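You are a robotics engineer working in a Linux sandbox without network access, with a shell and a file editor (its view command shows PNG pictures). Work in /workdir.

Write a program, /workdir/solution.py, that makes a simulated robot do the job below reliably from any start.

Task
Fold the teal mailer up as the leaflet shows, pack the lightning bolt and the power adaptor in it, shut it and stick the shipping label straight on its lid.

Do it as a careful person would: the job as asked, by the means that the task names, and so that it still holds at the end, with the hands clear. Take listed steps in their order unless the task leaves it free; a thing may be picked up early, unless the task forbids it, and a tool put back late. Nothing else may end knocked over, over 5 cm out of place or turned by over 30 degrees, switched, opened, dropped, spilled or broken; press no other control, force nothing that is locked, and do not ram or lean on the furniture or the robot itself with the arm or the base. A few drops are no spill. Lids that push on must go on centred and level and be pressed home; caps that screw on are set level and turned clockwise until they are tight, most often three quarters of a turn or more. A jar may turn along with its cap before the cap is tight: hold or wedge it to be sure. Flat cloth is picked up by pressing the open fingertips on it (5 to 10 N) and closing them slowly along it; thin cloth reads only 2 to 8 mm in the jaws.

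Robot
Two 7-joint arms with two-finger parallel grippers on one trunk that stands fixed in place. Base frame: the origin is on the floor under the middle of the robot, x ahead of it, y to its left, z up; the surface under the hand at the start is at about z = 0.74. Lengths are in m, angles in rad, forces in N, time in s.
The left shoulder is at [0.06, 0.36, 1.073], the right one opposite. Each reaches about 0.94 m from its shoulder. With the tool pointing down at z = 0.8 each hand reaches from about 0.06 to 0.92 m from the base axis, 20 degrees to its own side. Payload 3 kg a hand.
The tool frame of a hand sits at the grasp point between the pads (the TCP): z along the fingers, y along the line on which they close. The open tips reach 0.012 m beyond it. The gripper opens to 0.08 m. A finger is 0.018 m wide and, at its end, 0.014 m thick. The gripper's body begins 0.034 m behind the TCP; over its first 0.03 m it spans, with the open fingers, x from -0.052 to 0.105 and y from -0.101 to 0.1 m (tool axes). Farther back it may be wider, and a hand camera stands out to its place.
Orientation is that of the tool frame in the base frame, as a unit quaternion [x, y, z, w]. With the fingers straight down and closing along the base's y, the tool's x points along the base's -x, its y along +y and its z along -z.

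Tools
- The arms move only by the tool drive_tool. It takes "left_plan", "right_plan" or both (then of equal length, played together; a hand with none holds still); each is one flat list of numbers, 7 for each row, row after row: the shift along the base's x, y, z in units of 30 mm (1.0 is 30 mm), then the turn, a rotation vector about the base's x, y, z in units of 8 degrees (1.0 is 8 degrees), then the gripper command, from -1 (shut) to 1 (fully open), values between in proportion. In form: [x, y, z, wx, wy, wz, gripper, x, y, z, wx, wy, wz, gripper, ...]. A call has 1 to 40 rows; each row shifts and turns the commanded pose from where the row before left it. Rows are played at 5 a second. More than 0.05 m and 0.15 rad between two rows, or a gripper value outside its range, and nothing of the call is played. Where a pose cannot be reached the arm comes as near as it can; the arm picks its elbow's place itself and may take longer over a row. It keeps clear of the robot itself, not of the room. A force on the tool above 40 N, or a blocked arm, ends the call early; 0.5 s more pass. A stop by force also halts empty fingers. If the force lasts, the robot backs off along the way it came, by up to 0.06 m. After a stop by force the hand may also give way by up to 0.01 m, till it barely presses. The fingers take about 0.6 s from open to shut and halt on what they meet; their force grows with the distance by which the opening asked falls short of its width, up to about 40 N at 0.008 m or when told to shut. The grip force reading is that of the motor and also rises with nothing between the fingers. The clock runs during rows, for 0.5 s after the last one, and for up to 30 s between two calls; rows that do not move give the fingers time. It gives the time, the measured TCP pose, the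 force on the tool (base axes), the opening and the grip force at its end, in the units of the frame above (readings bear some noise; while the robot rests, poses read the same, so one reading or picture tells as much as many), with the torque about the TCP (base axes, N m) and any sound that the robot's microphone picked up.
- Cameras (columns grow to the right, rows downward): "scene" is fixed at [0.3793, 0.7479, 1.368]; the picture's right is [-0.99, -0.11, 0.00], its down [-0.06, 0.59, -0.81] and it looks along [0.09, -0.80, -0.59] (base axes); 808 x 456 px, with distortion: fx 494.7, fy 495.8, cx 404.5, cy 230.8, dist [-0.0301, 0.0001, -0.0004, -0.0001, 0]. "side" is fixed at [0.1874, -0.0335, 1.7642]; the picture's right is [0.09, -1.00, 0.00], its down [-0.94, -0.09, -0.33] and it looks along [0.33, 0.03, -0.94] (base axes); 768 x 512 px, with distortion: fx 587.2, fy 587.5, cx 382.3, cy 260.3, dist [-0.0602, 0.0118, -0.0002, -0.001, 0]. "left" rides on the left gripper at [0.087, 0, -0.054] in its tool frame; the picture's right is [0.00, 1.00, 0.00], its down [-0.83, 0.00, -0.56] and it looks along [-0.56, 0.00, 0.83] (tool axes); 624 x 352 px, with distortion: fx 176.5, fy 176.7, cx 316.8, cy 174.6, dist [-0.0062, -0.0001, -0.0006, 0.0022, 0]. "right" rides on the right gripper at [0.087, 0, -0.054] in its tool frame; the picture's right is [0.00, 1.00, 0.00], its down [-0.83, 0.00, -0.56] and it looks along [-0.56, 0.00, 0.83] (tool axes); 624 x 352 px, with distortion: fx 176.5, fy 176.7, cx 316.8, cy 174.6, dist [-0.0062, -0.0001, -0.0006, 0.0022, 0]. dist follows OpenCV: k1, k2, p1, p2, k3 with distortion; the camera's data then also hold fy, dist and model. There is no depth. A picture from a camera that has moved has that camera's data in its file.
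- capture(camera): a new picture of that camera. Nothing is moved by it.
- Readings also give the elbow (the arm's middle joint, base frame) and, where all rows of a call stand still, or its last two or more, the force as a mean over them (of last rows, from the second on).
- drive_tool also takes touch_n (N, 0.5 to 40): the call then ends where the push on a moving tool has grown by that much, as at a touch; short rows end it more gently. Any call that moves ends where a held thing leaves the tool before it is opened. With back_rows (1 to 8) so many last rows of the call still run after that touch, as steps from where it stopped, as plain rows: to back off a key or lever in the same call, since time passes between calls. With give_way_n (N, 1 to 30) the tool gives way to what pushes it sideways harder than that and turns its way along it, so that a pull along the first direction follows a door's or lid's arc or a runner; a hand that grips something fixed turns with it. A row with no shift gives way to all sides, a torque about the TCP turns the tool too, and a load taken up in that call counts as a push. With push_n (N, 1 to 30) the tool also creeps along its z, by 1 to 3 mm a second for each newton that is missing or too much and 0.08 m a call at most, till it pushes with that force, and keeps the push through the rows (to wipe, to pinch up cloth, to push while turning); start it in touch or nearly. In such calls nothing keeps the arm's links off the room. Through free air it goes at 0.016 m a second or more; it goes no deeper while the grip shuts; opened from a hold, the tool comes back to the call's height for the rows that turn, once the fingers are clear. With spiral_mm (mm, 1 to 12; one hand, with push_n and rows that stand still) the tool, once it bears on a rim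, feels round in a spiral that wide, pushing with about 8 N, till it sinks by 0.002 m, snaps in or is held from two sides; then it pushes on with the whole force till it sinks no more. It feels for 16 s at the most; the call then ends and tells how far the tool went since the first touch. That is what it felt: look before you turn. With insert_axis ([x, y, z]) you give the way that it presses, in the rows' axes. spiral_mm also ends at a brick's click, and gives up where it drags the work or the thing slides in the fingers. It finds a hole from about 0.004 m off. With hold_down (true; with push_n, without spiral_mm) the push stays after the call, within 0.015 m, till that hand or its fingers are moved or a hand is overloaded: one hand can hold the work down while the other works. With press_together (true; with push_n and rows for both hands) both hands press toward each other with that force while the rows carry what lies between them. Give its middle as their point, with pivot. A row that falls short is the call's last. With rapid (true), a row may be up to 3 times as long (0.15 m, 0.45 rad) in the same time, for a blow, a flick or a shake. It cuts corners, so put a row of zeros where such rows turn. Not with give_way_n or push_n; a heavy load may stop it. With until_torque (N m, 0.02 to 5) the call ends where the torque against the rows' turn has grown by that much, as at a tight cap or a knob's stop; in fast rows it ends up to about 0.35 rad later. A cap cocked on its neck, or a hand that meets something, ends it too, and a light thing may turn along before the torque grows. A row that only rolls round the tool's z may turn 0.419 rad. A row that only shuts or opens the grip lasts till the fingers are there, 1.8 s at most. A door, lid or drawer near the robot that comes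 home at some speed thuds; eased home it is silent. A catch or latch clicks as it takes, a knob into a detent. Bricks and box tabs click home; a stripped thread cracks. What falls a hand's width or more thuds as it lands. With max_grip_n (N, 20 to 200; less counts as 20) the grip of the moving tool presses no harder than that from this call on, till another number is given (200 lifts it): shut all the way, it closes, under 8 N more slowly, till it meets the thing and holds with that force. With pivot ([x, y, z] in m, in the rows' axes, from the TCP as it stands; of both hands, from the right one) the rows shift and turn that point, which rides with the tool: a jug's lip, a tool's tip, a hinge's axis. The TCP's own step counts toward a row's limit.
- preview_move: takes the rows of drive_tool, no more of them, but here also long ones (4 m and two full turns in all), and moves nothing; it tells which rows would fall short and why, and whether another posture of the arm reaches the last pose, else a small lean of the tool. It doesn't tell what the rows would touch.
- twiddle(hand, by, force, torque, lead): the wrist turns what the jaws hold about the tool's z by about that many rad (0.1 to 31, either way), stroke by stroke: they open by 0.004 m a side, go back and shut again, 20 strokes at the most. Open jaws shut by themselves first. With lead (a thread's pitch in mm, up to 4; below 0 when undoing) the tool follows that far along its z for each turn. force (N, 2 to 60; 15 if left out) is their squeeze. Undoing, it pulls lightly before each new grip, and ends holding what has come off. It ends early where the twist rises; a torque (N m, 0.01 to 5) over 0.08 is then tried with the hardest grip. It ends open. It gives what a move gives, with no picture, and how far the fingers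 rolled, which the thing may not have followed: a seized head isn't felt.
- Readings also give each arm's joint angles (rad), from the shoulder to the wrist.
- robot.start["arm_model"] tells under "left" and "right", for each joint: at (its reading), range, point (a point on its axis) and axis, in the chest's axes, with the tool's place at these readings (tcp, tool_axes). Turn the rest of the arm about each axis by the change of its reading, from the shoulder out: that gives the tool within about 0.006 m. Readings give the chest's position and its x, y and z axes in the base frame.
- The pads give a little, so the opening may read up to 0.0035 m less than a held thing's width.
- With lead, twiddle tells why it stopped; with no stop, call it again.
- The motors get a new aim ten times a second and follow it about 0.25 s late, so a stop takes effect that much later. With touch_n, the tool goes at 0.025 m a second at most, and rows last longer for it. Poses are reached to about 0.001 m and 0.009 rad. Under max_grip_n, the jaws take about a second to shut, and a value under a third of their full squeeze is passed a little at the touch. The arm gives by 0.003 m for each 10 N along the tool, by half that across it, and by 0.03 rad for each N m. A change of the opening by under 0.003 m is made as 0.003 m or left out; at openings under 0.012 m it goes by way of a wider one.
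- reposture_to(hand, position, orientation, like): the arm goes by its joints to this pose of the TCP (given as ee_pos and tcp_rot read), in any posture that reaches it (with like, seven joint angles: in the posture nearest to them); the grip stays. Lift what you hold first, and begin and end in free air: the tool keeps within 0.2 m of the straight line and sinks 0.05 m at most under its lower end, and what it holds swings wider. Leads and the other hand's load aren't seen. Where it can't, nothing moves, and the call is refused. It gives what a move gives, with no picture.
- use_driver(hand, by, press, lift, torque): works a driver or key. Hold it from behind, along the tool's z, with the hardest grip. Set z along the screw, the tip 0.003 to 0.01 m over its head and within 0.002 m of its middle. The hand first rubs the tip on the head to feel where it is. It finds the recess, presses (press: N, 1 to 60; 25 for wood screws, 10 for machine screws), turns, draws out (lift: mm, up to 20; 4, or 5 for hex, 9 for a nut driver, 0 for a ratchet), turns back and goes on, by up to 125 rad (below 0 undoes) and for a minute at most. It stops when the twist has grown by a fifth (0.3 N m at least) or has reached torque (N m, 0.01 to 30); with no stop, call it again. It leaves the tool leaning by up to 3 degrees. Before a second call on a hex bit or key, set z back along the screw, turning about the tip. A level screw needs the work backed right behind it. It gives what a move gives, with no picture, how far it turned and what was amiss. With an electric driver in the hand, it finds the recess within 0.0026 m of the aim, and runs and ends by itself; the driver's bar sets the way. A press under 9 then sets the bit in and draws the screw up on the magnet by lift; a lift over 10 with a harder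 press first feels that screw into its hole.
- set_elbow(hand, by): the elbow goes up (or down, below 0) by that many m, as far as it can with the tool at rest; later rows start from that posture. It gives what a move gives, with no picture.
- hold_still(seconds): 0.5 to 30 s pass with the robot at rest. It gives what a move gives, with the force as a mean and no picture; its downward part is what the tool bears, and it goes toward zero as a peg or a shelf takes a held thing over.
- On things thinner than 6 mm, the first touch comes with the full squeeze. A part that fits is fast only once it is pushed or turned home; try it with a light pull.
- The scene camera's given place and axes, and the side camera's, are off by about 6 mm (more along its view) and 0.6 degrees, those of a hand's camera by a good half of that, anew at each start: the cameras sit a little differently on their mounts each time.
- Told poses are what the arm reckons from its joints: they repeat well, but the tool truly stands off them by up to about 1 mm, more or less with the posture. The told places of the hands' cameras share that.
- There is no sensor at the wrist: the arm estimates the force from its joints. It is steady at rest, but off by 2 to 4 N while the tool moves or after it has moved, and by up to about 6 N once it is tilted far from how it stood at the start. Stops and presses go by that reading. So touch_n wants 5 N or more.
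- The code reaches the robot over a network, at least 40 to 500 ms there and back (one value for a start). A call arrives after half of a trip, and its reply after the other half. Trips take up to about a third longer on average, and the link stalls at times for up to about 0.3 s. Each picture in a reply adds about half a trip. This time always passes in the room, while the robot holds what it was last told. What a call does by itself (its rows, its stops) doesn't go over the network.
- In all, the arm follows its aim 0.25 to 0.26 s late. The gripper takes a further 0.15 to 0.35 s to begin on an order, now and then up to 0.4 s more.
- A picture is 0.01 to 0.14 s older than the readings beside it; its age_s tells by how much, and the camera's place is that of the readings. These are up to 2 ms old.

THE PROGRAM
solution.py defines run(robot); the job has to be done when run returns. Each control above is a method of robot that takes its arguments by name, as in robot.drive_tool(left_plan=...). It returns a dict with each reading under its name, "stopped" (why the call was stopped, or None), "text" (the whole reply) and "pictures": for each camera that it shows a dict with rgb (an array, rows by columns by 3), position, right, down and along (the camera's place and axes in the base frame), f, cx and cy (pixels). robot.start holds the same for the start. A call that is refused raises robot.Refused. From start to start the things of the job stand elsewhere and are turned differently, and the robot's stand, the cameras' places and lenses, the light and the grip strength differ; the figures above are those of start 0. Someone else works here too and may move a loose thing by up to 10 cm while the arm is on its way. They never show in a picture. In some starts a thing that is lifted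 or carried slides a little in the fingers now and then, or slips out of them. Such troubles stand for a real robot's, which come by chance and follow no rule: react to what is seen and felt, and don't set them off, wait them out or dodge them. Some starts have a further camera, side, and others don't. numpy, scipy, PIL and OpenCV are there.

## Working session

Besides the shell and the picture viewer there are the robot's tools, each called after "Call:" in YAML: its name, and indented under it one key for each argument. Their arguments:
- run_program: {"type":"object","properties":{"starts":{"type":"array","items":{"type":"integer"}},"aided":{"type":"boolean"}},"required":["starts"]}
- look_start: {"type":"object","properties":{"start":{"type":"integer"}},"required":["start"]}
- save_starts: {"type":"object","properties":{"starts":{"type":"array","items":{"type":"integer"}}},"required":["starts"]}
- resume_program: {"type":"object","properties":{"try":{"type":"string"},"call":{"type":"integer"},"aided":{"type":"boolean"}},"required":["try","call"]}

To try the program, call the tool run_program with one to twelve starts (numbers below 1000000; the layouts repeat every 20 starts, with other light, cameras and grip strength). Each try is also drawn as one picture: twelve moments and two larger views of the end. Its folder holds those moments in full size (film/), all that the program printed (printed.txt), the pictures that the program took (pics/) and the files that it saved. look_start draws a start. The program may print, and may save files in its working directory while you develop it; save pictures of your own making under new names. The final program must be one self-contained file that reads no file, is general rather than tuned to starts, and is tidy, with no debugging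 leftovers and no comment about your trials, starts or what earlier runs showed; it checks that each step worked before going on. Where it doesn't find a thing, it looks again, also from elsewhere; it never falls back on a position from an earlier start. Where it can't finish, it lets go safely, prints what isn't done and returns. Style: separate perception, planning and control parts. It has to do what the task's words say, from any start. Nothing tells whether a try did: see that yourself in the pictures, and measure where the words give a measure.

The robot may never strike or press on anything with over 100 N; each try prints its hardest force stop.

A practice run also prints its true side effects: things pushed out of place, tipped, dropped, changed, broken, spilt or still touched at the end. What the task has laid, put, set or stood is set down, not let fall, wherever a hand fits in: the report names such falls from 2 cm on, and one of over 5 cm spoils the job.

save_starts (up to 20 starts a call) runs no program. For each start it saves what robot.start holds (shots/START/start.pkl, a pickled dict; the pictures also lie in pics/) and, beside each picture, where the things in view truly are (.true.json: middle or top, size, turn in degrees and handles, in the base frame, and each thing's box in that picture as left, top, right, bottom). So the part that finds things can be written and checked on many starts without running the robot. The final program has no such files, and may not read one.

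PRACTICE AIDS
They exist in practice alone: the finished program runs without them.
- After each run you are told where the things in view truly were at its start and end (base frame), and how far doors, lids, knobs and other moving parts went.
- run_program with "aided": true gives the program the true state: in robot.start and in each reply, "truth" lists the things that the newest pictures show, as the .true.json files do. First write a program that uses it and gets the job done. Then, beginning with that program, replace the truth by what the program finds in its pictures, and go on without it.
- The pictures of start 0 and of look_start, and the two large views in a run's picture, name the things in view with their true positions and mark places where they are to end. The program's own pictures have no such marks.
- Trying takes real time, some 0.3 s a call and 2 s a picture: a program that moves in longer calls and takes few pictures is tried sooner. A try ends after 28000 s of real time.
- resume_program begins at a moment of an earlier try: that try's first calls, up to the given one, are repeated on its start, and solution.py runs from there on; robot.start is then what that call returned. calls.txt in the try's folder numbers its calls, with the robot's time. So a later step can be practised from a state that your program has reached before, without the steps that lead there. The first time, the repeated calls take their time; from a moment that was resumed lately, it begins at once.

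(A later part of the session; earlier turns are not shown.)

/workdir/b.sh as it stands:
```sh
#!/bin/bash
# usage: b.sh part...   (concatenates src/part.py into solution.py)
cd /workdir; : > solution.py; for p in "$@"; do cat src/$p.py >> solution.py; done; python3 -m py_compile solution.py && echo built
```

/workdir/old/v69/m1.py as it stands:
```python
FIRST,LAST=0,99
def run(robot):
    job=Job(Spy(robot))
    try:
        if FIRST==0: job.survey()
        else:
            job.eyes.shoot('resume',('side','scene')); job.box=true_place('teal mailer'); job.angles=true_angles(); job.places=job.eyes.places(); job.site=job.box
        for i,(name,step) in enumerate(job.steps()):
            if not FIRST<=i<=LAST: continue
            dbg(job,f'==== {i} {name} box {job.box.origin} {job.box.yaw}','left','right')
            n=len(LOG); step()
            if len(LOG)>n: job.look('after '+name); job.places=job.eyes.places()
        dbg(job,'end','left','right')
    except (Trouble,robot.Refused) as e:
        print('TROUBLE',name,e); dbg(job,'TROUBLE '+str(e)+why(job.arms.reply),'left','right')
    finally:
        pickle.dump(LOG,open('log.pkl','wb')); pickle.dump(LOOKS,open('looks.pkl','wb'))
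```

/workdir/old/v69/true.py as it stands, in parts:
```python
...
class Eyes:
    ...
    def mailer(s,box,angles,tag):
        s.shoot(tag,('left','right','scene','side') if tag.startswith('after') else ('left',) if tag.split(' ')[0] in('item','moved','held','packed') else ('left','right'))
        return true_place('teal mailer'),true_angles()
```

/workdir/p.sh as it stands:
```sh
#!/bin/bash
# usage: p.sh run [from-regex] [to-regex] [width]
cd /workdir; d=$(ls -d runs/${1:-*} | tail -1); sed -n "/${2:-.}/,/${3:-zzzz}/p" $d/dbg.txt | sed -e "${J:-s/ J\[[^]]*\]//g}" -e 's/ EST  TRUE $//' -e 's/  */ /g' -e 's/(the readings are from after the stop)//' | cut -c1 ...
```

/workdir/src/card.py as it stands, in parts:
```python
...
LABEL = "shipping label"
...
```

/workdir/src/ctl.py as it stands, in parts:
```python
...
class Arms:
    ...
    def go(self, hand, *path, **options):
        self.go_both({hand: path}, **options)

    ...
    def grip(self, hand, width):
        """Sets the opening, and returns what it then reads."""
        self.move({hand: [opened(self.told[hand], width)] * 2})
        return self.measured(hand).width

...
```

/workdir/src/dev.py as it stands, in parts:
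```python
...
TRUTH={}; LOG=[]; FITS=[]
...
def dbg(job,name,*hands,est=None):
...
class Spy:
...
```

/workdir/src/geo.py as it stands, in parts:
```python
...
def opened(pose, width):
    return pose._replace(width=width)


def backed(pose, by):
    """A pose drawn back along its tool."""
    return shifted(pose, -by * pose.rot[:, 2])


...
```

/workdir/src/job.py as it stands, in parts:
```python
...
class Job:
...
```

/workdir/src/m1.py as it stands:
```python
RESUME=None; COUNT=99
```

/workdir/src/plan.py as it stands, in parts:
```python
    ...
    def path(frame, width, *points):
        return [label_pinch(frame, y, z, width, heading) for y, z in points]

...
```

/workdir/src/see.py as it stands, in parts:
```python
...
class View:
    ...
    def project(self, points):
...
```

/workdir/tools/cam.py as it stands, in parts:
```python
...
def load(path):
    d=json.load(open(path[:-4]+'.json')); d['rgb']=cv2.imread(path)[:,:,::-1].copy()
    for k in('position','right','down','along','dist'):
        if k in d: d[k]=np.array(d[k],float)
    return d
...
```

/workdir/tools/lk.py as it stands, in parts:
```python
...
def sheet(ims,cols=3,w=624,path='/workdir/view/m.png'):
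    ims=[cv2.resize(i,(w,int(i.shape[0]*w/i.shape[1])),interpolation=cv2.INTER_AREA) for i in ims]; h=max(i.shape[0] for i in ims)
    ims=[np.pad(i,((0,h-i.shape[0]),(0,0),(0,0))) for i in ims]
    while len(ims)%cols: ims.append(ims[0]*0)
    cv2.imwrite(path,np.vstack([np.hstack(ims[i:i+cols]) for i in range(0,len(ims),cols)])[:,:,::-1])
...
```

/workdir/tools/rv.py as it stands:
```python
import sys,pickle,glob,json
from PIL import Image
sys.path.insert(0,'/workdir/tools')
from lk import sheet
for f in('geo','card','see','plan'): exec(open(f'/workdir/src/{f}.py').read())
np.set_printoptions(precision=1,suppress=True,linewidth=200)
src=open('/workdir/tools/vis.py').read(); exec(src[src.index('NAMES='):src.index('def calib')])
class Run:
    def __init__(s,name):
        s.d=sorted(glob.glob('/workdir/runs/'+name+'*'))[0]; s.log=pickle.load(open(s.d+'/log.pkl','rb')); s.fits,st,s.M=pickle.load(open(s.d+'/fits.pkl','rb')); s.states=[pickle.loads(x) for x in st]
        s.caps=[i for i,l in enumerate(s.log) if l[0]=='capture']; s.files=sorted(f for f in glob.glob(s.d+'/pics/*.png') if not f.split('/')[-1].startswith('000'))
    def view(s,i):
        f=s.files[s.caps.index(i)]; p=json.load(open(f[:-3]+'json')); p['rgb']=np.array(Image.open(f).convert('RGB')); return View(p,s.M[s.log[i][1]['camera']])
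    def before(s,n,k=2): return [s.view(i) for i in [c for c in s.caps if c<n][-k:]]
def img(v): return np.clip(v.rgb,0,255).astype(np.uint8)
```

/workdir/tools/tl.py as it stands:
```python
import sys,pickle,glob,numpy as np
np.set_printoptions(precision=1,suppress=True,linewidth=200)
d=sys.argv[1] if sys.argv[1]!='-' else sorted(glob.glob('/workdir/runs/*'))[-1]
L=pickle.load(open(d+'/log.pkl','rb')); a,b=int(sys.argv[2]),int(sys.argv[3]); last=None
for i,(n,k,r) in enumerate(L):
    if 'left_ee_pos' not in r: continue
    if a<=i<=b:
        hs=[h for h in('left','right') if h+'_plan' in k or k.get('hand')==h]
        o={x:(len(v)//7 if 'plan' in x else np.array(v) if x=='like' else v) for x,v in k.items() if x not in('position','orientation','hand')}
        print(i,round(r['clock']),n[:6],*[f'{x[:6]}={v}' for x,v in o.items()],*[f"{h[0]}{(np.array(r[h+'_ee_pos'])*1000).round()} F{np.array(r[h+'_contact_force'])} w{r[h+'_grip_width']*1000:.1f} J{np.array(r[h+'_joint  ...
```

```bash
cd /workdir; ./p.sh 074_start13 'laying the label on 0' zzz 210; python3 tools/tl.py runs/074_start13 415 440
```

```text
819 #416 ==== laying the label on 0:
819 #416 label heading 0 0.17 [ 0.7 -0.6 -1.1 2.6 -2.7 -0.2 0.3]:
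833 #421 label [-1.3 -1.1 0. ] [-68.4 0. 0. ]: sup 0.96 at(457,-395,-68) err(-0.3,0.3,0.6)
836 #424 label [-0.6 -0.1 0. ] [-68.6 0. 0. ]: sup 0.94 at(456,-394,-69) err(-0.6,0.8,0.4)
838 #425 at label: r[416.4 -47.4 94.6] w54.1 F[-0.1 -0.8 1. ] box[-1. -3. 1.] -91/0 b=91 f=89 lw=94 l=89 rw=92 t=90
853 #430 label [15.4 6.1 17.1] [-108.7 -38.8 7.4]: sup 0.10 at(500,-30,-109) err(0.4,-12.4,-17.7)
853 #430 TROUBLE the label is not between the jaws: l[-228.7 -2.9 328.7] w0.0 F[-0.6 1.6 -0.3] r[ 23.8 -19.7 184.5] w7.4 F[ 0.6 -2.4 1. ] box[-1. -3. 1.] -91/0 b=91 f=89 lw=94 l=89 rw=92 t=90
867 #437 look: sup 0.95 at(474,8,-91) err(0.5,-0.8,0.4) EST b=91 f=89 lw=94 l=86 rw=90 t=158 TRUE b=91 f=89 lw=94 l=89 rw=92 t=90
867 #437 ==== laying the label on 1:
867 #437 label heading 0 0.17 [ 0.6 -0.6 -1.1 2.6 -2.7 -0.2 0.3]:
880 #442 label [-103.3 47.1 0. ] [-49.4 0. 0. ]: sup 0.07 at(462,-281,-49) err(27.5,113.1,8.6)
885 #443 TROUBLE it found no way there; nothing moved: l[-221.1 -85.1 349.6] w0.0 F[-0.3 1. 0.6] r[417.4 -49.1 319.7] w0.2 F[ 0.9 -1.4 -0.6] box[-1. -1. 1.] -91/0 b=91 f=89 lw=94 l=89 rw=92 t=90
890 #444 TROUBLE it found no way there; nothing moved: l[-185.7 -1.9 330.7] w0.0 F[-0.6 0.8 -0.3] r[417.3 -49. 319.7] w0.2 F[ 0.9 -1.2 -0.3] box[-1. -1. 1.] -91/0 b=91 f=89 lw=94 l=89 rw=92 t=90
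891 #445 TROUBLE it found no way there; nothing moved: l[-185.5 -1.9 329.8] w0.0 F[-0.6 0.6 -0.5] r[417.2 -48.9 320.5] w0.2 F[ 0.7 -0.8 -0.2] box[-1. -1. 1.] -91/0 b=91 f=89 lw=94 l=89 rw=92 t=90
891 #445 NOT DONE laying the label on:
891 #445 end: l[-185.5 -1.9 329.8] w0.0 F[-0.6 0.6 -0.5] r[417.2 -48.9 320.5] w0.2 F[ 0.7 -0.8 -0.2] box[-1. -1. 1.] -91/0 b=91 f=89 lw=94 l=89 rw=92 t=90
416 825 drive_ left_p=3 right_=3 l[ 477.  237. 1069.] F[ 1.2 -0.7 -0.1] w0.0 J[-1.5  1.4  2.   2.4 -0.9  1.3 -0.6] r[ 480. -177. 1069.] F[-1.2  1.2  0.9] w54.1 J[-1.4  1.1  1.9  2.4 -0.8  1.1 -0.6] 
417 832 repost like=[ 0.7 -0.6 -1.1  2.6 -2.7 -0.2  0.3] r[ 440. -403. 1033.] F[-1.2  0.9  1.4] w54.1 J[ 0.7 -0.6 -1.1  2.6 -2.7 -0.2  0.3] 
418 833 drive_ right_=2 r[ 421. -410.  953.] F[-1.8 -1.1  0.4] w54.1 J[ 0.9 -0.8 -1.5  2.7 -2.7 -0.1 -0.1] 
419 834 hold_s second=0.5 
421 836 drive_ right_=3 r[ 392. -419.  864.] F[-0.9  0.9  0.8] w54.1 J[ 0.9 -1.1 -2.   2.8 -2.7  0.1 -0.6] 
422 837 hold_s second=0.5 
424 838 drive_ right_=5 r[ 423. -407.  835.] F[-0.8  0.1  1. ] w54.1 J[ 1.  -1.2 -2.1  2.7 -2.7  0.3 -0.7] 
425 844 drive_ right_=2 r[ 423. -407.  834.] F[-2.  -0.3  0.9] w6.9 J[ 1.  -1.2 -2.1  2.7 -2.7  0.3 -0.7] 
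426 849 drive_ right_=23 r[ 447. -398.  933.] F[-1.7 -0.3  0.2] w7.0 J[ 1.  -1.  -1.7  2.8 -2.3  0.2 -0.7] 
427 853 drive_ right_=9 r[456. -15. 924.] F[-2.4 -0.6  1. ] w7.4 J[ 2.5 -1.1 -1.6  2.5 -2.1  1.5  0.5] 
428 854 hold_s second=0.5 
430 856 drive_ right_=4 r[454. -14. 925.] F[-1.5 -1.1  0.4] w19.0 J[ 2.5 -1.1 -1.6  2.5 -2.1  1.5  0.5] 
431 858 drive_ right_=5 r[378. -14. 990.] F[-1.6  0.3 -0.8] w19.0 J[ 2.5 -1.1 -1.3  2.7 -1.9  1.6  0.5] 
432 859 drive_ left_p=2 right_=2 l[ 477.  194. 1071.] F[ 1.2 -0.8  0. ] w0.0 J[-1.4  1.3  1.9  2.4 -0.9  1.3 -0.5] r[ 377.  -14. 1060.] F[-0.9  0.   0.3] w15.8 J[ 2.4 -1.1 -1.1  2.6 -1.8  1.7  0.4] 
433 867 repost like=[-1.3  1.4  1.9  2.4 -1.   1.3 -0.5] r[ 476. -177. 1070.] F[-1.7  0.  -0.6] w8.6 J[-1.4  1.3  1.9  2.4 -1.   1.3 -0.5] 
434 868 hold_s second=0.5 
437 873 drive_ left_p=2 right_=2 l[ 474.  237. 1070.] F[ 1.2  0.  -0.7] w0.0 J[-1.5  1.4  2.   2.4 -0.9  1.3 -0.6] r[ 476. -177. 1070.] F[-1.9  0.  -0.4] w54.2 J[-1.4  1.3  1.9  2.4 -1.   1.3 -0.5] 
438 879 repost like=[ 0.6 -0.6 -1.1  2.6 -2.7 -0.2  0.3] r[ 438. -401. 1033.] F[-0.9 -1.3  0.6] w54.2 J[ 0.6 -0.6 -1.1  2.6 -2.6 -0.2  0.1] 
439 880 drive_ right_=2 r[ 420. -408.  953.] F[-1.6 -0.2  0.5] w54.2 J[ 0.8 -0.8 -1.5  2.8 -2.6 -0.  -0.2] 
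440 882 hold_s second=0.5 
```

```bash
cd /workdir; cat tools/lk.py; cat > /tmp/a.py <<'E'
exec(open('/workdir/tools/rv.py').read())
for n in (13,9,17,0,10):
    R=Run(f'074_start{n}')
    i=[k for k,f in enumerate(R.fits) if f[2]==LABEL]
    for k in i:
        print(n,R.fits[k][0],R.fits[k][1][:60],round(R.fits[k][3]['support'],2))
    j=[f[0] for f in R.fits if f[2]==LABEL and f[1].startswith('label')]
    for c in range(j[1],j[1]+4):
        l=R.log[c]; print('   ',c,l[0],round(l[2]['clock'],1),l[2].get('right_grip_width'),l[2].get('right_grip_force'),l[2].get('stopped'))
    T=R.fits[i[2]][4]; print({k:v for k,v in T.items() if 'label' in k})
E
python3 /tmp/a.py
```

```text
import pickle,numpy as np,cv2,sys
def looks(run):
    L=pickle.load(open(f'/workdir/runs/{run}/looks.pkl','rb'))
    for l in L:
        for p in l['pics'].values(): p['rgb']=cv2.imdecode(p['rgb'],1)
    return L
def sheet(ims,cols=3,w=624,path='/workdir/view/m.png'):
    ims=[cv2.resize(i,(w,int(i.shape[0]*w/i.shape[1])),interpolation=cv2.INTER_AREA) for i in ims]; h=max(i.shape[0] for i in ims)
    ims=[np.pad(i,((0,h-i.shape[0]),(0,0),(0,0))) for i in ims]
    while len(ims)%cols: ims.append(ims[0]*0)
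    cv2.imwrite(path,np.vstack([np.hstack(ims[i:i+cols]) for i in range(0,len(ims),cols)])[:,:,::-1])
if __name__=='__main__':
    L=looks(sys.argv[1]); sheet([L[int(a[:-1])]['pics'][{'l':'left','r':'right','c':'scene','s':'side'}[a[-1]]]['rgb'] for a in sys.argv[2:]])
13 16 find shipping label 0 1.0
13 421 label [-1.3 -1.1  0. ] [-68.4   0.    0. ] 0.96
13 424 label [-0.6 -0.1  0. ] [-68.6   0.    0. ] 0.94
13 430 label [15.4  6.1 17.1] [-108.7  -38.8    7.4] 0.1
13 442 label [-103.3   47.1    0. ] [-49.4   0.    0. ] 0.07
    424 drive_tool 838.4 0.0541 0.1 None
    425 drive_tool 844.2 0.0069 29.6 None
    426 drive_tool 849.4 0.007 28.9 None
    427 drive_tool 852.6 0.0074 28.9 None
{'shipping label': {'name': 'shipping label', 'centre': [0.457, -0.395, 0.815], 'size': [0.06, 0.09, 0.0], 'yaw': -69.0, 'tilt': 0, 'foot_top_z': [0.814, 0.816]}, 'label feeder': {'name': 'label feeder', 'centre': [0.492, -0.381, 0.777], 'size': [0.12, 0.118, 0.075], 'yaw': -69.0, 'tilt': 0, 'foot_top_z': [0.74, 0.815]}}
9 15 find shipping label 0 1.0
9 432 label [-1.1  0.8  0. ] [-104.3    0.     0. ] 1.0
9 435 label [-0.4 -0.7  0. ] [-104.3    0.     0. ] 0.92
9 441 label [-4.   0.2 -0.3] [-94.4 -47.9  -2.9] 0.77
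9 457 label [ 1.7 -4.2  0. ] [-88.7   0.    0. ] 0.9
    435 drive_tool 937.6 0.0536 0.1 None
    436 drive_tool 939.3 0.0004 23.7 None
    437 drive_tool 944.7 0.0004 24.0 None
    438 drive_tool 946.7 0.0004 24.0 None
{'shipping label': {'name': 'shipping label', 'centre': [0.652, -0.192, 0.815], 'size': [0.06, 0.09, 0.0], 'yaw': -104.0, 'tilt': 0, 'foot_top_z': [0.814, 0.816]}, 'label feeder': {'name': 'label feeder', 'centre': [0.689, -0.201, 0.777], 'size': [0.12, 0.118, 0.075], 'yaw': -104.0, 'tilt': 0, 'foot_top_z': [0.74, 0.815]}}
17 15 find shipping label 0 1.0
17 414 label [-2.  -1.2  0. ] [-62.5   0.    0. ] 0.94
17 417 label [-0.2 -0.4  0. ] [-62.7   0.    0. ] 0.62
17 423 label [-0.1  0.4  0. ] [-96.1 -47.3  -2.9] 0.65
17 438 label [2.2 3.7 0. ] [-92.5   0.    0. ] 1.0
    417 drive_tool 828.2 0.0543 0.1 None
    418 drive_tool 829.8 0.0008 25.1 None
    419 drive_tool 835.0 0.0004 24.7 None
    420 drive_tool 836.8 0.0004 25.1 None
{'shipping label': {'name': 'shipping label', 'centre': [0.464, -0.241, 0.815], 'size': [0.06, 0.09, 0.0], 'yaw': -62.0, 'tilt': 0, 'foot_top_z': [0.814, 0.816]}, 'label feeder': {'name': 'label feeder', 'centre': [0.497, -0.224, 0.777], 'size': [0.12, 0.118, 0.075], 'yaw': -62.0, 'tilt': 0, 'foot_top_z': [0.74, 0.815]}}
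0 15 find shipping label 0 1.0
0 468 label [-0.5 -1.4  0. ] [-64.7   0.    0. ] 0.96
0 471 label [-0.2 -0.8  0. ] [-64.6   0.    0. ] 1.0
0 477 label [-1.3  1.6 -0.4] [-92.1 -41.1   2.4] 0.58
0 493 label [-0.3  3.9  0. ] [-95.1   0.    0. ] 1.0
    471 drive_tool 935.2 0.0536 0.1 None
    472 drive_tool 936.9 0.0 40.3 None
    473 drive_tool 942.1 0.0004 39.4 None
    474 drive_tool 945.1 0.0 40.0 None
{'shipping label': {'name': 'shipping label', 'centre': [0.483, -0.34, 0.815], 'size': [0.06, 0.09, 0.0], 'yaw': -65.0, 'tilt': 0, 'foot_top_z': [0.814, 0.816]}, 'label feeder': {'name': 'label feeder', 'centre': [0.518, -0.324, 0.777], 'size': [0.12, 0.118, 0.075], 'yaw': -65.0, 'tilt': 0, 'foot_top_z': [0.74, 0.815]}}
10 16 find shipping label 0 0.98
10 420 label [0.3 1.  0. ] [-113.7    0.     0. ] 1.0
10 423 label [ 0.5 -1.2  0. ] [-113.7    0.     0. ] 0.99
10 429 label [0.  0.5 1.3] [-90.1 -53.1   5.6] 0.53
10 439 label [-236.4   88.3    0. ] [-128.9    0.     0. ] 0.17
10 443 find shipping label 0 0.23
10 447 find shipping label 1 0.37
10 451 find shipping label 2 0.17
10 462 label [-246.    79.6    0. ] [-83.2   0.    0. ] 0.41
10 466 find shipping label 0 0.26
10 470 find shipping label 1 0.38
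10 474 find shipping label 2 0.17
10 485 label [-248.6   81.3    0. ] [-77.1   0.    0. ] 0.24
10 489 find shipping label 0 0.21
10 493 find shipping label 1 0.39
10 497 find shipping label 2 0.38
10 508 label [-246.9   79.6    0. ] [-68.5   0.    0. ] 0.21
10 512 find shipping label 0 0.41
10 516 find shipping label 1 0.35
10 520 find shipping label 2 0.26
    423 drive_tool 814.2 0.0539 0.0 None
    424 drive_tool 815.8 0.0002 39.6 None
    425 drive_tool 820.9 0.0002 40.3 None
    426 drive_tool 823.0 0.0002 39.5 None
{'shipping label': {'name': 'shipping label', 'centre': [0.478, -0.296, 0.815], 'size': [0.06, 0.09, 0.0], 'yaw': -114.0, 'tilt': 0, 'foot_top_z': [0.814, 0.816]}, 'label feeder': {'name': 'label feeder', 'centre': [0.512, -0.311, 0.777], 'size': [0.12, 0.118, 0.075], 'yaw': -114.0, 'tilt': 0, 'foot_top_z': [0.74, 0.815]}}
```

```bash
cd /workdir; cat > /tmp/a.py <<'E'
exec(open('/workdir/tools/rv.py').read())
ims=[]
for n,c in ((13,430),(9,441),(10,429)):
    R=Run(f'074_start{n}')
    v=R.before(c,1)[0]; f=[f for f in R.fits if f[0]==c and f[2]==LABEL][0]
    p=v.project(np.array([[R.log[c-1][2]['right_ee_pos']][0]])*1000)[0].astype(int)
    im=img(v)[max(0,p[1]-45):p[1]+45,p[0]-80:p[0]+80]
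    ims.append(cv2.resize(im,None,fx=4,fy=4,interpolation=cv2.INTER_CUBIC))
for n,c in ((13,424),(9,435),(10,423)):
    R=Run(f'074_start{n}'); ims.append(img(R.before(c,1)[0]))
sheet(ims,3,520)
E
python3 /tmp/a.py; ls runs/074_start13 runs/074_start13/film; python3 -c "
import pickle
L=pickle.load(open('/workdir/runs/074_start13/log.pkl','rb'));print(L[425][2]['text']); print(L[425][1])
L=pickle.load(open('/workdir/runs/074_start9/log.pkl','rb'));print(L[436][2]['text'])"
```

```text
runs/074_start13:
calls.txt
dbg.txt
film
film.png
fits.pkl
log.pkl
pics
printed.txt
solution.py

runs/074_start13/film:
00_0s.png
01_40s.png
02_65s.png
03_102s.png
04_150s.png
05_194s.png
06_292s.png
07_367s.png
08_510s.png
09_704s.png
10_786s.png
11_891s.png
clock: 844.2
left_ee_pos: [0.4767, 0.2372, 1.0687]
left_tcp_rot: [0.692, 0.696, -0.136, 0.136]
left_contact_force: [1.0, -0.4, -0.6]
left_mean force: [0.97, -0.31, -0.58]
left_moment: [0.07, -0.06, -0.05]
left_grip_width: 0.0
left_grip_force: 23.2
left_joint angles: [-1.511, 1.368, 1.955, 2.44, -0.93, 1.33, -0.595]
left_elbow: [0.1539, 0.658, 1.1671]
right_ee_pos: [0.4228, -0.4066, 0.8343]
right_tcp_rot: [0.75, -0.51, 0.235, -0.349]
right_contact_force: [-2.0, -0.3, 0.9]
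right_mean force: [-2.04, -0.4, 0.83]
right_moment: [-0.16, -0.12, -0.24]
right_grip_width: 0.0069
right_grip_force: 29.6
right_joint angles: [1.03, -1.239, -2.094, 2.728, -2.656, 0.272, -0.696]
right_elbow: [-0.0401, -0.6638, 1.1371]
right joints allow a turn about the tool's z of: [1.396, -3.316]
chest position: [-0.0002, 0.0003, 1.073]
chest axes: [[1.0, 0.0, 0.0], [0.0, 1.0, 0.0], [0.0, 0.0, 1.0]]
stops so far: 1, the hardest at 40 N
{'right_plan': [0.0, 0.0, 0.0, -9.93923337957349e-17, -6.531219778298479e-16, -3.101082387282338e-16, -1.0, 0.0, 0.0, 0.0, 0.0, 0.0, 0.0, -1.0]}
clock: 939.3
left_ee_pos: [0.4736, 0.2336, 1.0701]
left_tcp_rot: [0.695, 0.693, -0.135, 0.135]
left_contact_force: [-1.8, 0.4, -0.6]
left_mean force: [-1.67, 0.43, -0.71]
left_moment: [-0.05, -0.19, 0.09]
left_grip_width: 0.0
left_grip_force: 16.8
left_joint angles: [-1.504, 1.37, 1.962, 2.445, -0.93, 1.335, -0.592]
left_elbow: [0.1562, 0.6581, 1.1672]
right_ee_pos: [0.616, -0.1837, 0.8352]
right_tcp_rot: [-0.555, 0.717, -0.334, 0.256]
right_contact_force: [2.5, 2.4, -0.8]
right_mean force: [1.35, 2.31, -0.57]
right_moment: [-0.23, 0.1, -0.08]
right_grip_width: 0.0004
right_grip_force: 23.7
right_joint angles: [2.25, -1.194, -1.881, 2.332, -2.403, 1.304, 0.398]
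right_elbow: [0.3121, -0.546, 1.166]
right joints allow a turn about the tool's z of: [1.92, -4.363]
chest position: [-0.0, 0.0001, 1.073]
chest axes: [[1.0, 0.0, -0.0001], [0.0, 1.0, 0.0], [0.0001, 0.0, 1.0]]
stops so far: 3, the hardest at 40 NTraceback (most recent call last):
  File "/tmp/a.py", line 6, in <module>
    p=v.project(np.array([[R.log[c-1][2]['right_ee_pos']][0]])*1000)[0].astype(int)
                           ~~~~~~~~~~~~~^^^^^^^^^^^^^^^^
KeyError: 'right_ee_pos'
```

View /workdir/view/m.png

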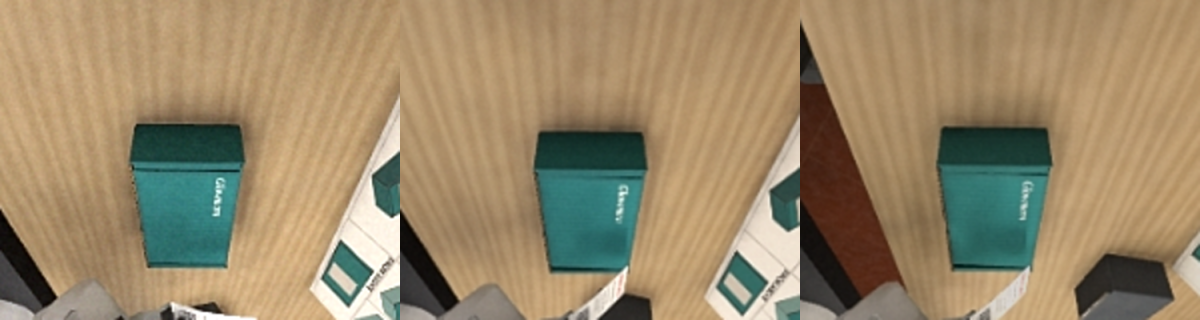

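```bash
cd /workdir; ./p.sh 074_start5 'back wall 0' zzz 230 | head -60
```

```text
101 #62 ==== raising the back wall 0:
101 #62 carry left (60, 0) [-1.2 1.3 1.9 2.6 -1.6 1.2 -0.5]:
112 #69 confirm: sup 0.86 at(540,-7,-116) err(-1.2,-1.2,0.4) EST f=61 TRUE f=61
123 #72 carried: l[ -1.8 -194. 313.8] w2.4 F[ 1. 1.3 -2.1] box[ 14. -94. 260.] -90/17 f=35
124 #73 swung: l[ -2.1 -194.4 314.4] w2.4 F[ 0.1 1.3 -2.5] box[ 14. -94. 260.] -90/17 f=34
128 #76 hanging [ 1.3 0.1 -1. ] [-89.9 -17.5 0.3 0.3] 0.90: r[155.9 182.2 308.5] w79.5 F[ 3.7 -1.7 1.3] sup 0.90 at(451,20,-90) err(1.3,-0.9,0.1) EST f=34 TRUE f=34
143 #80 125: l[ -1.7 -195. 313.7] w2.5 F[-0.2 -2. -2.4] r[115.4 -32.4 374.7] w2.5 F[2.9 1.2 1.1] box[ 15. -93. 261.] -90/16 f=36 l=5
160 #86 laid: l[-59. -63.7 221.7] w59.8 F[ 1.5 -0.9 -1.3] r[479.7 -53.6 340. ] w0.0 F[-0.3 -1.6 1.6] box[ -0. -60. 49.] -90/57 b=57 f=56 l=2
166 #91 look: sup 0.53 at(389,8,-90) err(-26.2,-1.5,0.3) EST f=161 TRUE b=57 f=56 l=2
172 #95 find teal mailer 0: sup 0.26 at(480,11,-90) err(64.8,0.7,0.1) EST f=61 TRUE b=57 f=56 l=2
176 #99 find teal mailer 1: sup 0.72 at(392,9,-90) err(-22.8,-1.3,0.4) EST f=61 TRUE b=57 f=56 l=2
183 #103 ==== raising the back wall 1:
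183 #103 carry right (60, 0) [-0.6 1.5 1.6 1.7 -0.5 1.9 -0.3]:
197 #111 confirm: sup 0.37 at(388,9,-90) err(-25.8,-0.7,0.0) EST f=145 TRUE b=56 f=56 l=2
199 #112 TROUBLE stopped in row 2 (right hand): the force on the tool passed its limit at 40 N : l[-490.9 34.2 340. ] w0.0 F[ 0.7 0.2 -0.7] r[59.8 26. 59.7] w40.0 F[-1.4 -1.6 0.2] box[-2. 16. 46.] -90/51 b=50 f=56 l=2
211 #119 look: sup 0.51 at(385,10,-90) err(-20.3,-0.7,-0.2) EST f=160 TRUE b=50 f=56 l=2
216 #123 find teal mailer 0: sup 0.38 at(445,11,-90) err(39.8,0.5,-0.4) EST f=145 TRUE b=50 f=56 l=2
221 #127 find teal mailer 1: sup 0.77 at(386,11,-90) err(-19.0,-0.2,-0.3) EST f=145 TRUE b=50 f=56 l=2
227 #131 ==== raising the back wall 2:
227 #131 carry left (60, 0) [-0.1 1.6 0.7 1.1 0.4 2.4 -0.6]:
242 #136 TROUBLE stopped in row 2 (left hand): the force on the tool passed its limit at 40 N : l[-93. 26.9 124.5] w40.0 F[0.9 1. 1.1] r[470.5 35.9 340.4] w0.0 F[-0.6 1.1 1. ] box[13. 30. 10.] -96/9 b=9 f=61 l=3
255 #144 look: sup 0.73 at(423,-2,-96) err(-2.3,-0.4,-0.2) EST b=2 f=73 TRUE b=15 f=61 l=3
255 #144 ==== raising the back wall 3:
255 #144 carry right (60, 0) [-0.9 1.1 2. 2.6 -1.2 1.5 0.3]:
268 #152 confirm: sup 0.43 at(438,-4,-96) err(12.9,-1.7,-0.2) EST b=2 f=73 TRUE b=15 f=61 l=3
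268 #152 TROUBLE the mailer has moved: l[-498.9 -72.2 340.3] w0.0 F[-0.4 1.1 -0.8] r[ 60.2 -109.4 125.9] w40.0 F[-2.4 -0.4 1.2] box[ -0. -13. 17.] -96/16 b=15 f=61 l=3
280 #159 look: sup 0.76 at(423,-3,-96) err(-2.0,-0.5,-0.3) EST b=2 f=73 TRUE b=15 f=61 l=3
280 #159 ==== raising the back wall 4:
280 #159 carry left (60, 180) [-1. 1.2 2. 2.6 -1.3 1.5 -3.1]:
295 #167 confirm: sup 0.32 at(440,-5,-96) err(15.2,-2.7,0.0) EST b=2 f=73 TRUE b=15 f=61 l=3
295 #167 TROUBLE the mailer has moved: l[ -61. -111.2 126.1] w40.0 F[ 0.8 -0.4 1.3] r[455.2 27.1 339.7] w0.0 F[0.3 0.4 1.3] box[ -1. -15. 17.] -96/16 b=15 f=61 l=3
310 #175 look: sup 0.75 at(423,-3,-96) err(-2.3,-0.6,-0.2) EST b=2 f=72 TRUE b=15 f=61 l=3
310 #175 NOT DONE raising the back wall:
310 #175 end: l[-183.6 -2.2 329.8] w0.0 F[-0.4 -1. -1.2] r[184.7 37.4 329.9] w0.0 F[ 0.3 -0.3 0.7] box[-1. 2. 17.] -96/16 b=15 f=61 l=3
```

```bash
cd /workdir; cat > tools/stops.py <<'E'
import sys,pickle,glob,re
for d in sorted(glob.glob('/workdir/runs/'+sys.argv[1]+'*')):
    try: L=pickle.load(open(d+'/log.pkl','rb'))
    except Exception: continue
    D=[l for l in open(d+'/dbg.txt') if re.match(r'\d+ #\d+',l)]
    def ctx(i):
        step=last=''
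        for l in D:
            n=int(re.match(r'\d+ #(\d+)',l).group(1))
            if n>i: break
            t=l.split(' ',2)[2].split(':')[0][:28]
            if t.startswith('===='): step=t[5:]; last=''
            else: last=t[:12]
        return step+' / '+last
    print(d.split('/')[-1], f"{L[-1][2].get('clock')}s", [l.split(' ',2)[2].split(':')[0][:70] for l in D if 'TROUBLE' in l or 'NOT DONE' in l or 'CRASH' in l])
    for i,(n,k,r) in enumerate(L):
        s=r.get('stopped')
        if s and 'touch_n' not in k and not('left the tool' in s and len(sys.argv)<3): print('   ',i,ctx(i),'|',s[:90])
E
python3 tools/stops.py 074
```

```text
074_start0 Nones ['TROUBLE stopped in row 3 (left hand)', 'TROUBLE a hand fell short of its pose', 'TROUBLE a hand fell short of its pose', 'TROUBLE a hand fell short of its pose', 'TROUBLE a hand fell short of its pose']
    364 creasing the right wing / confirm | stopped in row 3 (left hand): the force on the tool passed its limit at 40 N (the readings
074_start10 Nones ['TROUBLE a hand fell short of its pose', 'TROUBLE the label is not between the jaws', 'TROUBLE the shipping label is nowhere to be seen', 'TROUBLE the shipping label is nowhere to be seen', 'TROUBLE the shipping label is nowhere to be seen', 'TROUBLE the shipping label is nowhere to be seen', 'NOT DONE laying the label on']
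074_start13 890.6s ['TROUBLE the label is not between the jaws', 'TROUBLE it found no way there; nothing moved', 'TROUBLE it found no way there; nothing moved', 'TROUBLE it found no way there; nothing moved', 'NOT DONE laying the label on']
    71 raising the front wall  / confirm | stopped in row 7 (right hand): the force on the tool passed its limit at 40 N (the reading
074_start17 Nones []
    69 raising the front wall  / confirm | stopped in row 9 (right hand): the force on the tool passed its limit at 40 N (the reading
    71 raising the front wall  / top | stopped in row 13 (right hand): the force on the tool passed its limit at 40 N (the readin
    359 creasing the right wing / confirm | stopped in row 2 (left hand): the force on the tool passed its limit at 40 N (the readings
074_start5 Nones ['TROUBLE stopped in row 2 (right hand)', 'TROUBLE stopped in row 2 (left hand)', 'TROUBLE the mailer has moved', 'TROUBLE the mailer has moved', 'NOT DONE raising the back wall']
    111 raising the back wall 1 / confirm | stopped in row 2 (right hand): the force on the tool passed its limit at 40 N (the reading
    134 raising the back wall 2 / carry left ( | stopped (left hand): the force on the tool passed its limit at 44 N (the readings are from
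    135 raising the back wall 2 / carry left ( | stopped in row 2 (left hand): the force on the tool passed its limit at 40 N (the readings
    137 raising the back wall 2 / TROUBLE stop | stopped in row 5 (left hand): the force on the tool passed its limit at 51 N (the readings
074_start9 Nones ['TROUBLE an ear has not stayed in']
    51 raising the front wall  / confirm | stopped in row 12 (left hand): the force on the tool passed its limit at 40 N (the reading
    53 raising the front wall  / top | stopped in row 12 (left hand): the force on the tool passed its limit at 40 N (the reading
    114 standing the walls up 0 / over | stopped in row 2 (left hand): the force on the tool passed its limit at 40 N (the readings
```

```bash
cd /workdir; python3 tools/tl.py runs/074_start5 78 86; python3 tools/tl.py runs/074_start9 76 90 | cut -c1-200; ls runs/074_start5/film; python3 - <<'E'
import sys; sys.path.insert(0,'/workdir/tools')
from lk import *
import glob
fs=sorted(glob.glob('/workdir/runs/074_start5/film/*'))
sheet([cv2.imread(f)[:,:,::-1] for f in fs[4:8]],2,700)
E
```

```text
78 140 drive_ right_=25 r[ 461.  -97. 1115.] F[-0.5 -2.8  1.1] w2.5 J[ 0.3 -0.2 -0.2  2.6  1.7  1.4 -2.7] 
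79 143 hold_s second=3 
80 146 drive_ right_=12 r[ 595.  -96. 1089.] F[-0.7 -2.5  1.6] w2.5 J[ 0.3  0.2 -0.2  2.1  1.7  1.5 -1.6] 
81 148 drive_ right_=2 r[ 595.  -96. 1089.] F[-0.5 -2.3  1.8] w49.6 J[ 0.3  0.2 -0.2  2.1  1.7  1.5 -1.6] 
82 152 drive_ right_=18 r[ 421. -470. 1080.] F[-0.4  0.5  1.3] w0.0 J[-0.  -0.6 -0.2  2.6 -0.1  1.1 -1.8] 
83 156 drive_ left_p=17 l[401.  68. 787.] F[-1.2  0.4  0.1] w2.4 J[-0.7  1.2  1.3  2.5 -2.   1.2  0.4] 
84 158 drive_ left_p=2 l[402.  69. 788.] F[-1.7 -0.2 -0.3] w59.8 J[-0.7  1.2  1.3  2.5 -2.   1.2  0.4] 
85 160 drive_ left_p=8 l[411.  69. 962.] F[-0.9 -1.5 -1.3] w59.8 J[-0.9  1.2  1.7  2.4 -1.2  1.4 -0.1] 
86 162 drive_ left_p=5 right_=5 l[ 476.  194. 1070.] F[-0.7  0.1 -1. ] w0.0 J[-1.4  1.5  2.   2.4 -1.   1.4 -0.5] r[ 421. -470. 1080.] F[-0.7 -0.1  2.7] w0.0 J[-0.  -0.6 -0.2  2.6 -0.1  1.1 -1.8] 
76 138 drive_ left_p=2 l[414. 157. 783.] F[-1.6  1.2 -0.1] w40.0 J[-0.7  0.6  1.   2.6 -2.3  0.6  0.5] 
77 140 drive_ left_p=2 l[415. 157. 783.] F[-2.7  1.1 -0.4] w3.0 J[-0.7  0.6  1.   2.6 -2.3  0.6  0.5] 
78 147 drive_ left_p=27 l[ 365.   81. 1053.] F[-2.4 -0.2 -1.4] w3.0 J[ 0.5 -0.6  0.3  2.8 -0.7  0.5 -0.2] 
79 150 set_el by=-0.13752779816542487 l[ 365.   80. 1054.] F[-1.8  0.8  0.5] w3.0 J[-0.2 -1.1  1.2  2.8  0.9  0.6 -1.3] 
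80 154 drive_ right_=19 r[ 637. -227. 1048.] F[ 1.8 -0.4  1.3] w79.9 J[ 0.1  0.4 -0.3  2.   1.6  1.8 -0.5] 
81 156 hold_s second=0.5 
83 158 drive_ right_=7 r[636. -97. 948.] F[ 2.5 -1.3  1. ] w79.9 J[ 0.3  0.6 -0.2  2.   1.7  1.6 -0.7] 
84 161 drive_ right_=2 r[636. -97. 948.] F[ 2.5 -1.1  1.1] w2.6 J[ 0.3  0.6 -0.2  2.   1.7  1.6 -0.7] 
85 167 drive_ right_=25 r[ 462.  -98. 1116.] F[ 4.9 -3.5  1.7] w3.0 J[ 0.3 -0.2 -0.2  2.6  1.7  1.4 -2.7] 
86 170 hold_s second=3 
87 174 drive_ right_=12 r[ 595.  -97. 1088.] F[ 3.1 -1.8  1.6] w2.6 J[ 0.4  0.2 -0.3  2.1  1.7  1.5 -1.6] 
88 175 drive_ right_=2 r[ 595.  -97. 1088.] F[ 1.  -0.5  1.3] w50.0 J[ 0.4  0.2 -0.3  2.2  1.7  1.5 -1.6] 
89 180 drive_ right_=18 r[ 421. -441. 1080.] F[ 0.3  0.1 -0.1] w0.0 J[-0.  -0.6 -0.2  2.6 -0.1  1.1 -1.7] 
90 184 drive_ left_p=17 l[400. 100. 786.] F[-1.3  0.3  0.4] w3.0 J[-1.8 -0.5  2.6  2.7  0.4 -0.2 -1. ] 
00_0s.png
01_25s.png
02_43s.png
03_63s.png
04_82s.png
05_102s.png
06_130s.png
07_156s.png
08_186s.png
09_222s.png
10_268s.png
11_312s.png
```

View /workdir/view/m.png

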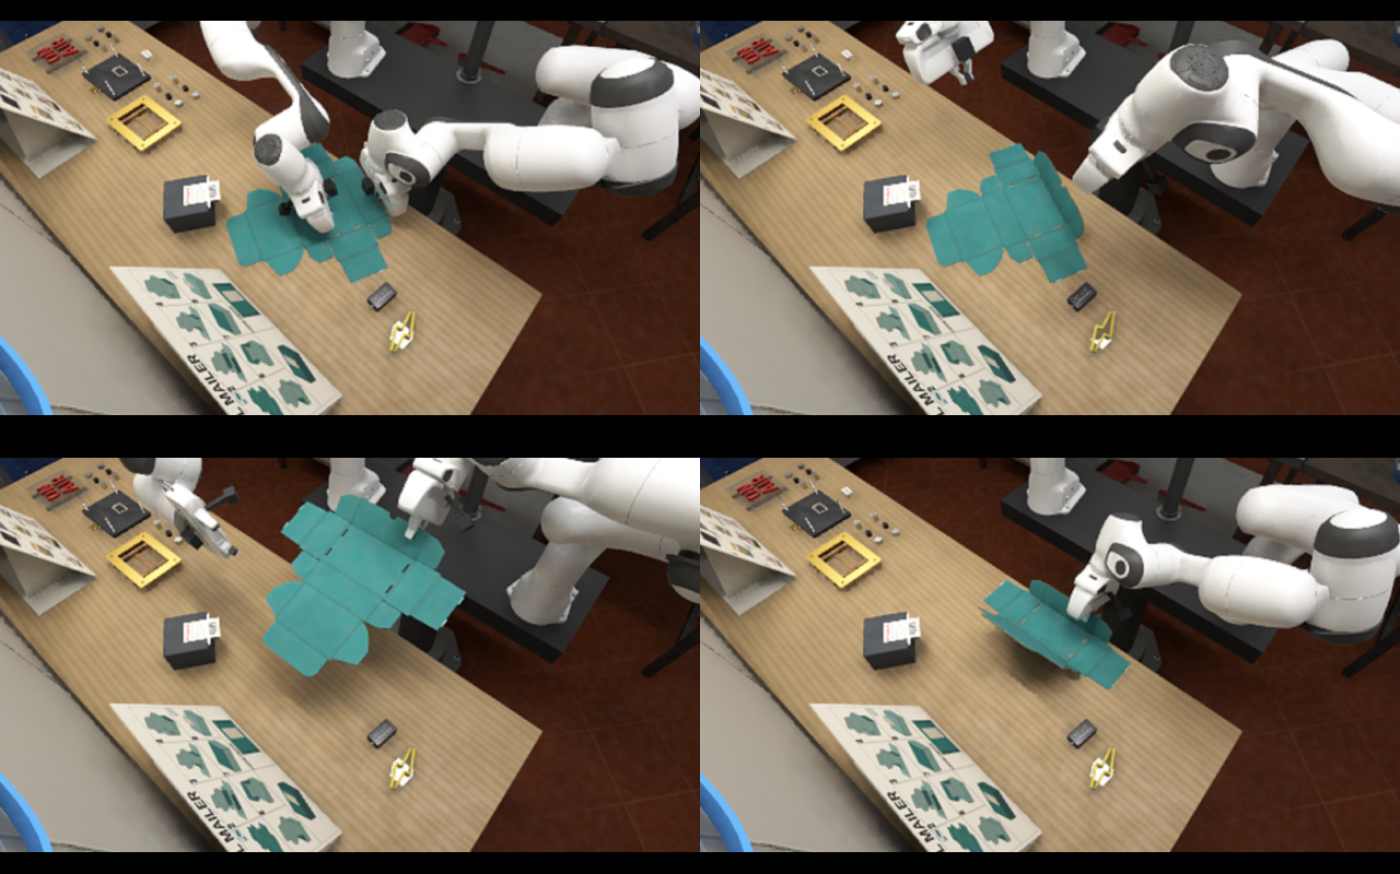

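```bash
cd /workdir; python3 - <<'E'
import sys; sys.path.insert(0,'/workdir/tools')
from lk import *
import glob
fs=sorted(glob.glob('/workdir/runs/074_start5/film/*'))
ims=[cv2.imread(f)[:,:,::-1] for f in fs[7:9]]
print(ims[0].shape)
h,w=ims[0].shape[:2]
sheet([cv2.resize(i[int(h*.15):int(h*.7),int(w*.3):int(w*.8)],None,fx=3,fy=3,interpolation=cv2.INTER_CUBIC) for i in ims],2,700)
E
grep -h 'laid: l.*box' runs/07*/dbg.txt | sed 's/ J\[[^]]*\]//g' | cut -c1-200 | grep -v 'lw='| tail -30
```

```text
(400, 640, 3)
226 #127 laid: l[-60.2 -63.7 221.8] w30.4 F[ 0.   0.1 -2.6] r[479.7 -53.1 339.9] w0.0 F[-1.9 -0.3  1. ] box[ -0. -74. 133.] -90/79 b=57 f=52 l=4
193 #104 laid: l[-58.2 -64.8 219.3] w60.0 F[ 0.9 -0.3 -0.5] r[479.4 -55.3 339.7] w0.0 F[ 0.5 -0.8  0.9] box[ 2. -0.  1.] -90/0 b=57 f=62 l=3
202 #112 laid: l[-59.4 -64.9 221.1] w59.5 F[ 0.1 -0.3 -0.8] r[479.4 -21.5 339.8] w0.0 F[ 0.7 -1.1 -0.7] box[0. 0. 1.] -90/0 b=56 f=61 l=4
160 #86 laid: l[-59.  -63.7 221.7] w59.8 F[ 1.5 -0.9 -1.3] r[479.7 -53.6 340. ] w0.0 F[-0.3 -1.6  1.6] box[ -0. -60.  49.] -90/57 b=57 f=56 l=2
188 #93 laid: l[-60.4 -64.6 220.5] w59.9 F[-0.9 -0.2 -0.3] r[480.  -53.7 339.2] w0.0 F[-0.5 -0.1  0.7] box[-3.  1.  1.] -90/0 b=58 f=61
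```

View /workdir/view/m.png

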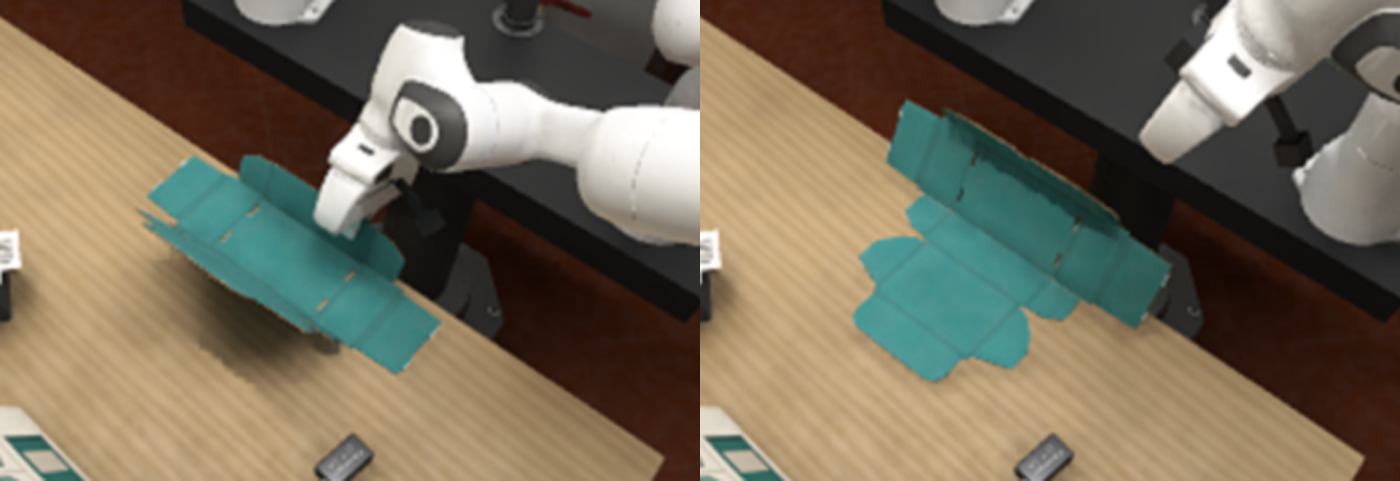

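```bash
cd /workdir; grep -l '226 #127 laid' runs/07*/dbg.txt; sed -n '80,88p' runs/074_start5/calls.txt | cut -c1-120; cat tools/res.py; cat > src/t1.py <<'E'
RESUME=None
def run(robot):
    job=Job(Spy(robot)); a=job.arms; job.mailer.update(x=475,y=10,yaw=-90)
    def snap(n):
        for c in ('left','scene'): job.arms.robot.capture(camera=c)
        dbg(job,n,'left'); print(n,TRUTH['teal mailer'],TRUTH.get('front wall'))
    a.told['left']=opened(a.told['left'],0)
    snap('before')
    a.grip('left',60); snap('open')
    for i in range(4):
        a.go('left',12.0,backed(a.told['left'],15)); snap(f'back {i}')
E
./b.sh geo card see plan ctl job dev t1
```

```text
runs/073_start5/dbg.txt
80 146.1 s drive_tool
81 147.7 s drive_tool
82 151.9 s drive_tool
83 155.9 s drive_tool
84 157.5 s drive_tool
85 159.9 s drive_tool
86 161.5 s drive_tool
87 166.0 s reposture_to
88 167.1 s hold_still
import sys,pickle,glob
d=glob.glob('/workdir/runs/'+sys.argv[1]+'*')[0]; S=[pickle.loads(s) for s in pickle.load(open(d+'/fits.pkl','rb'))[1]]
s=[s for s in S if sys.argv[2] in s[1]][0]; open('/workdir/src/m1.py','w').write(f'RESUME={s!r}; COUNT={sys.argv[3] if len(sys.argv)>3 else 99}\n'); print(d.split('/')[-1],'call',s[0],s[1])
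built
```

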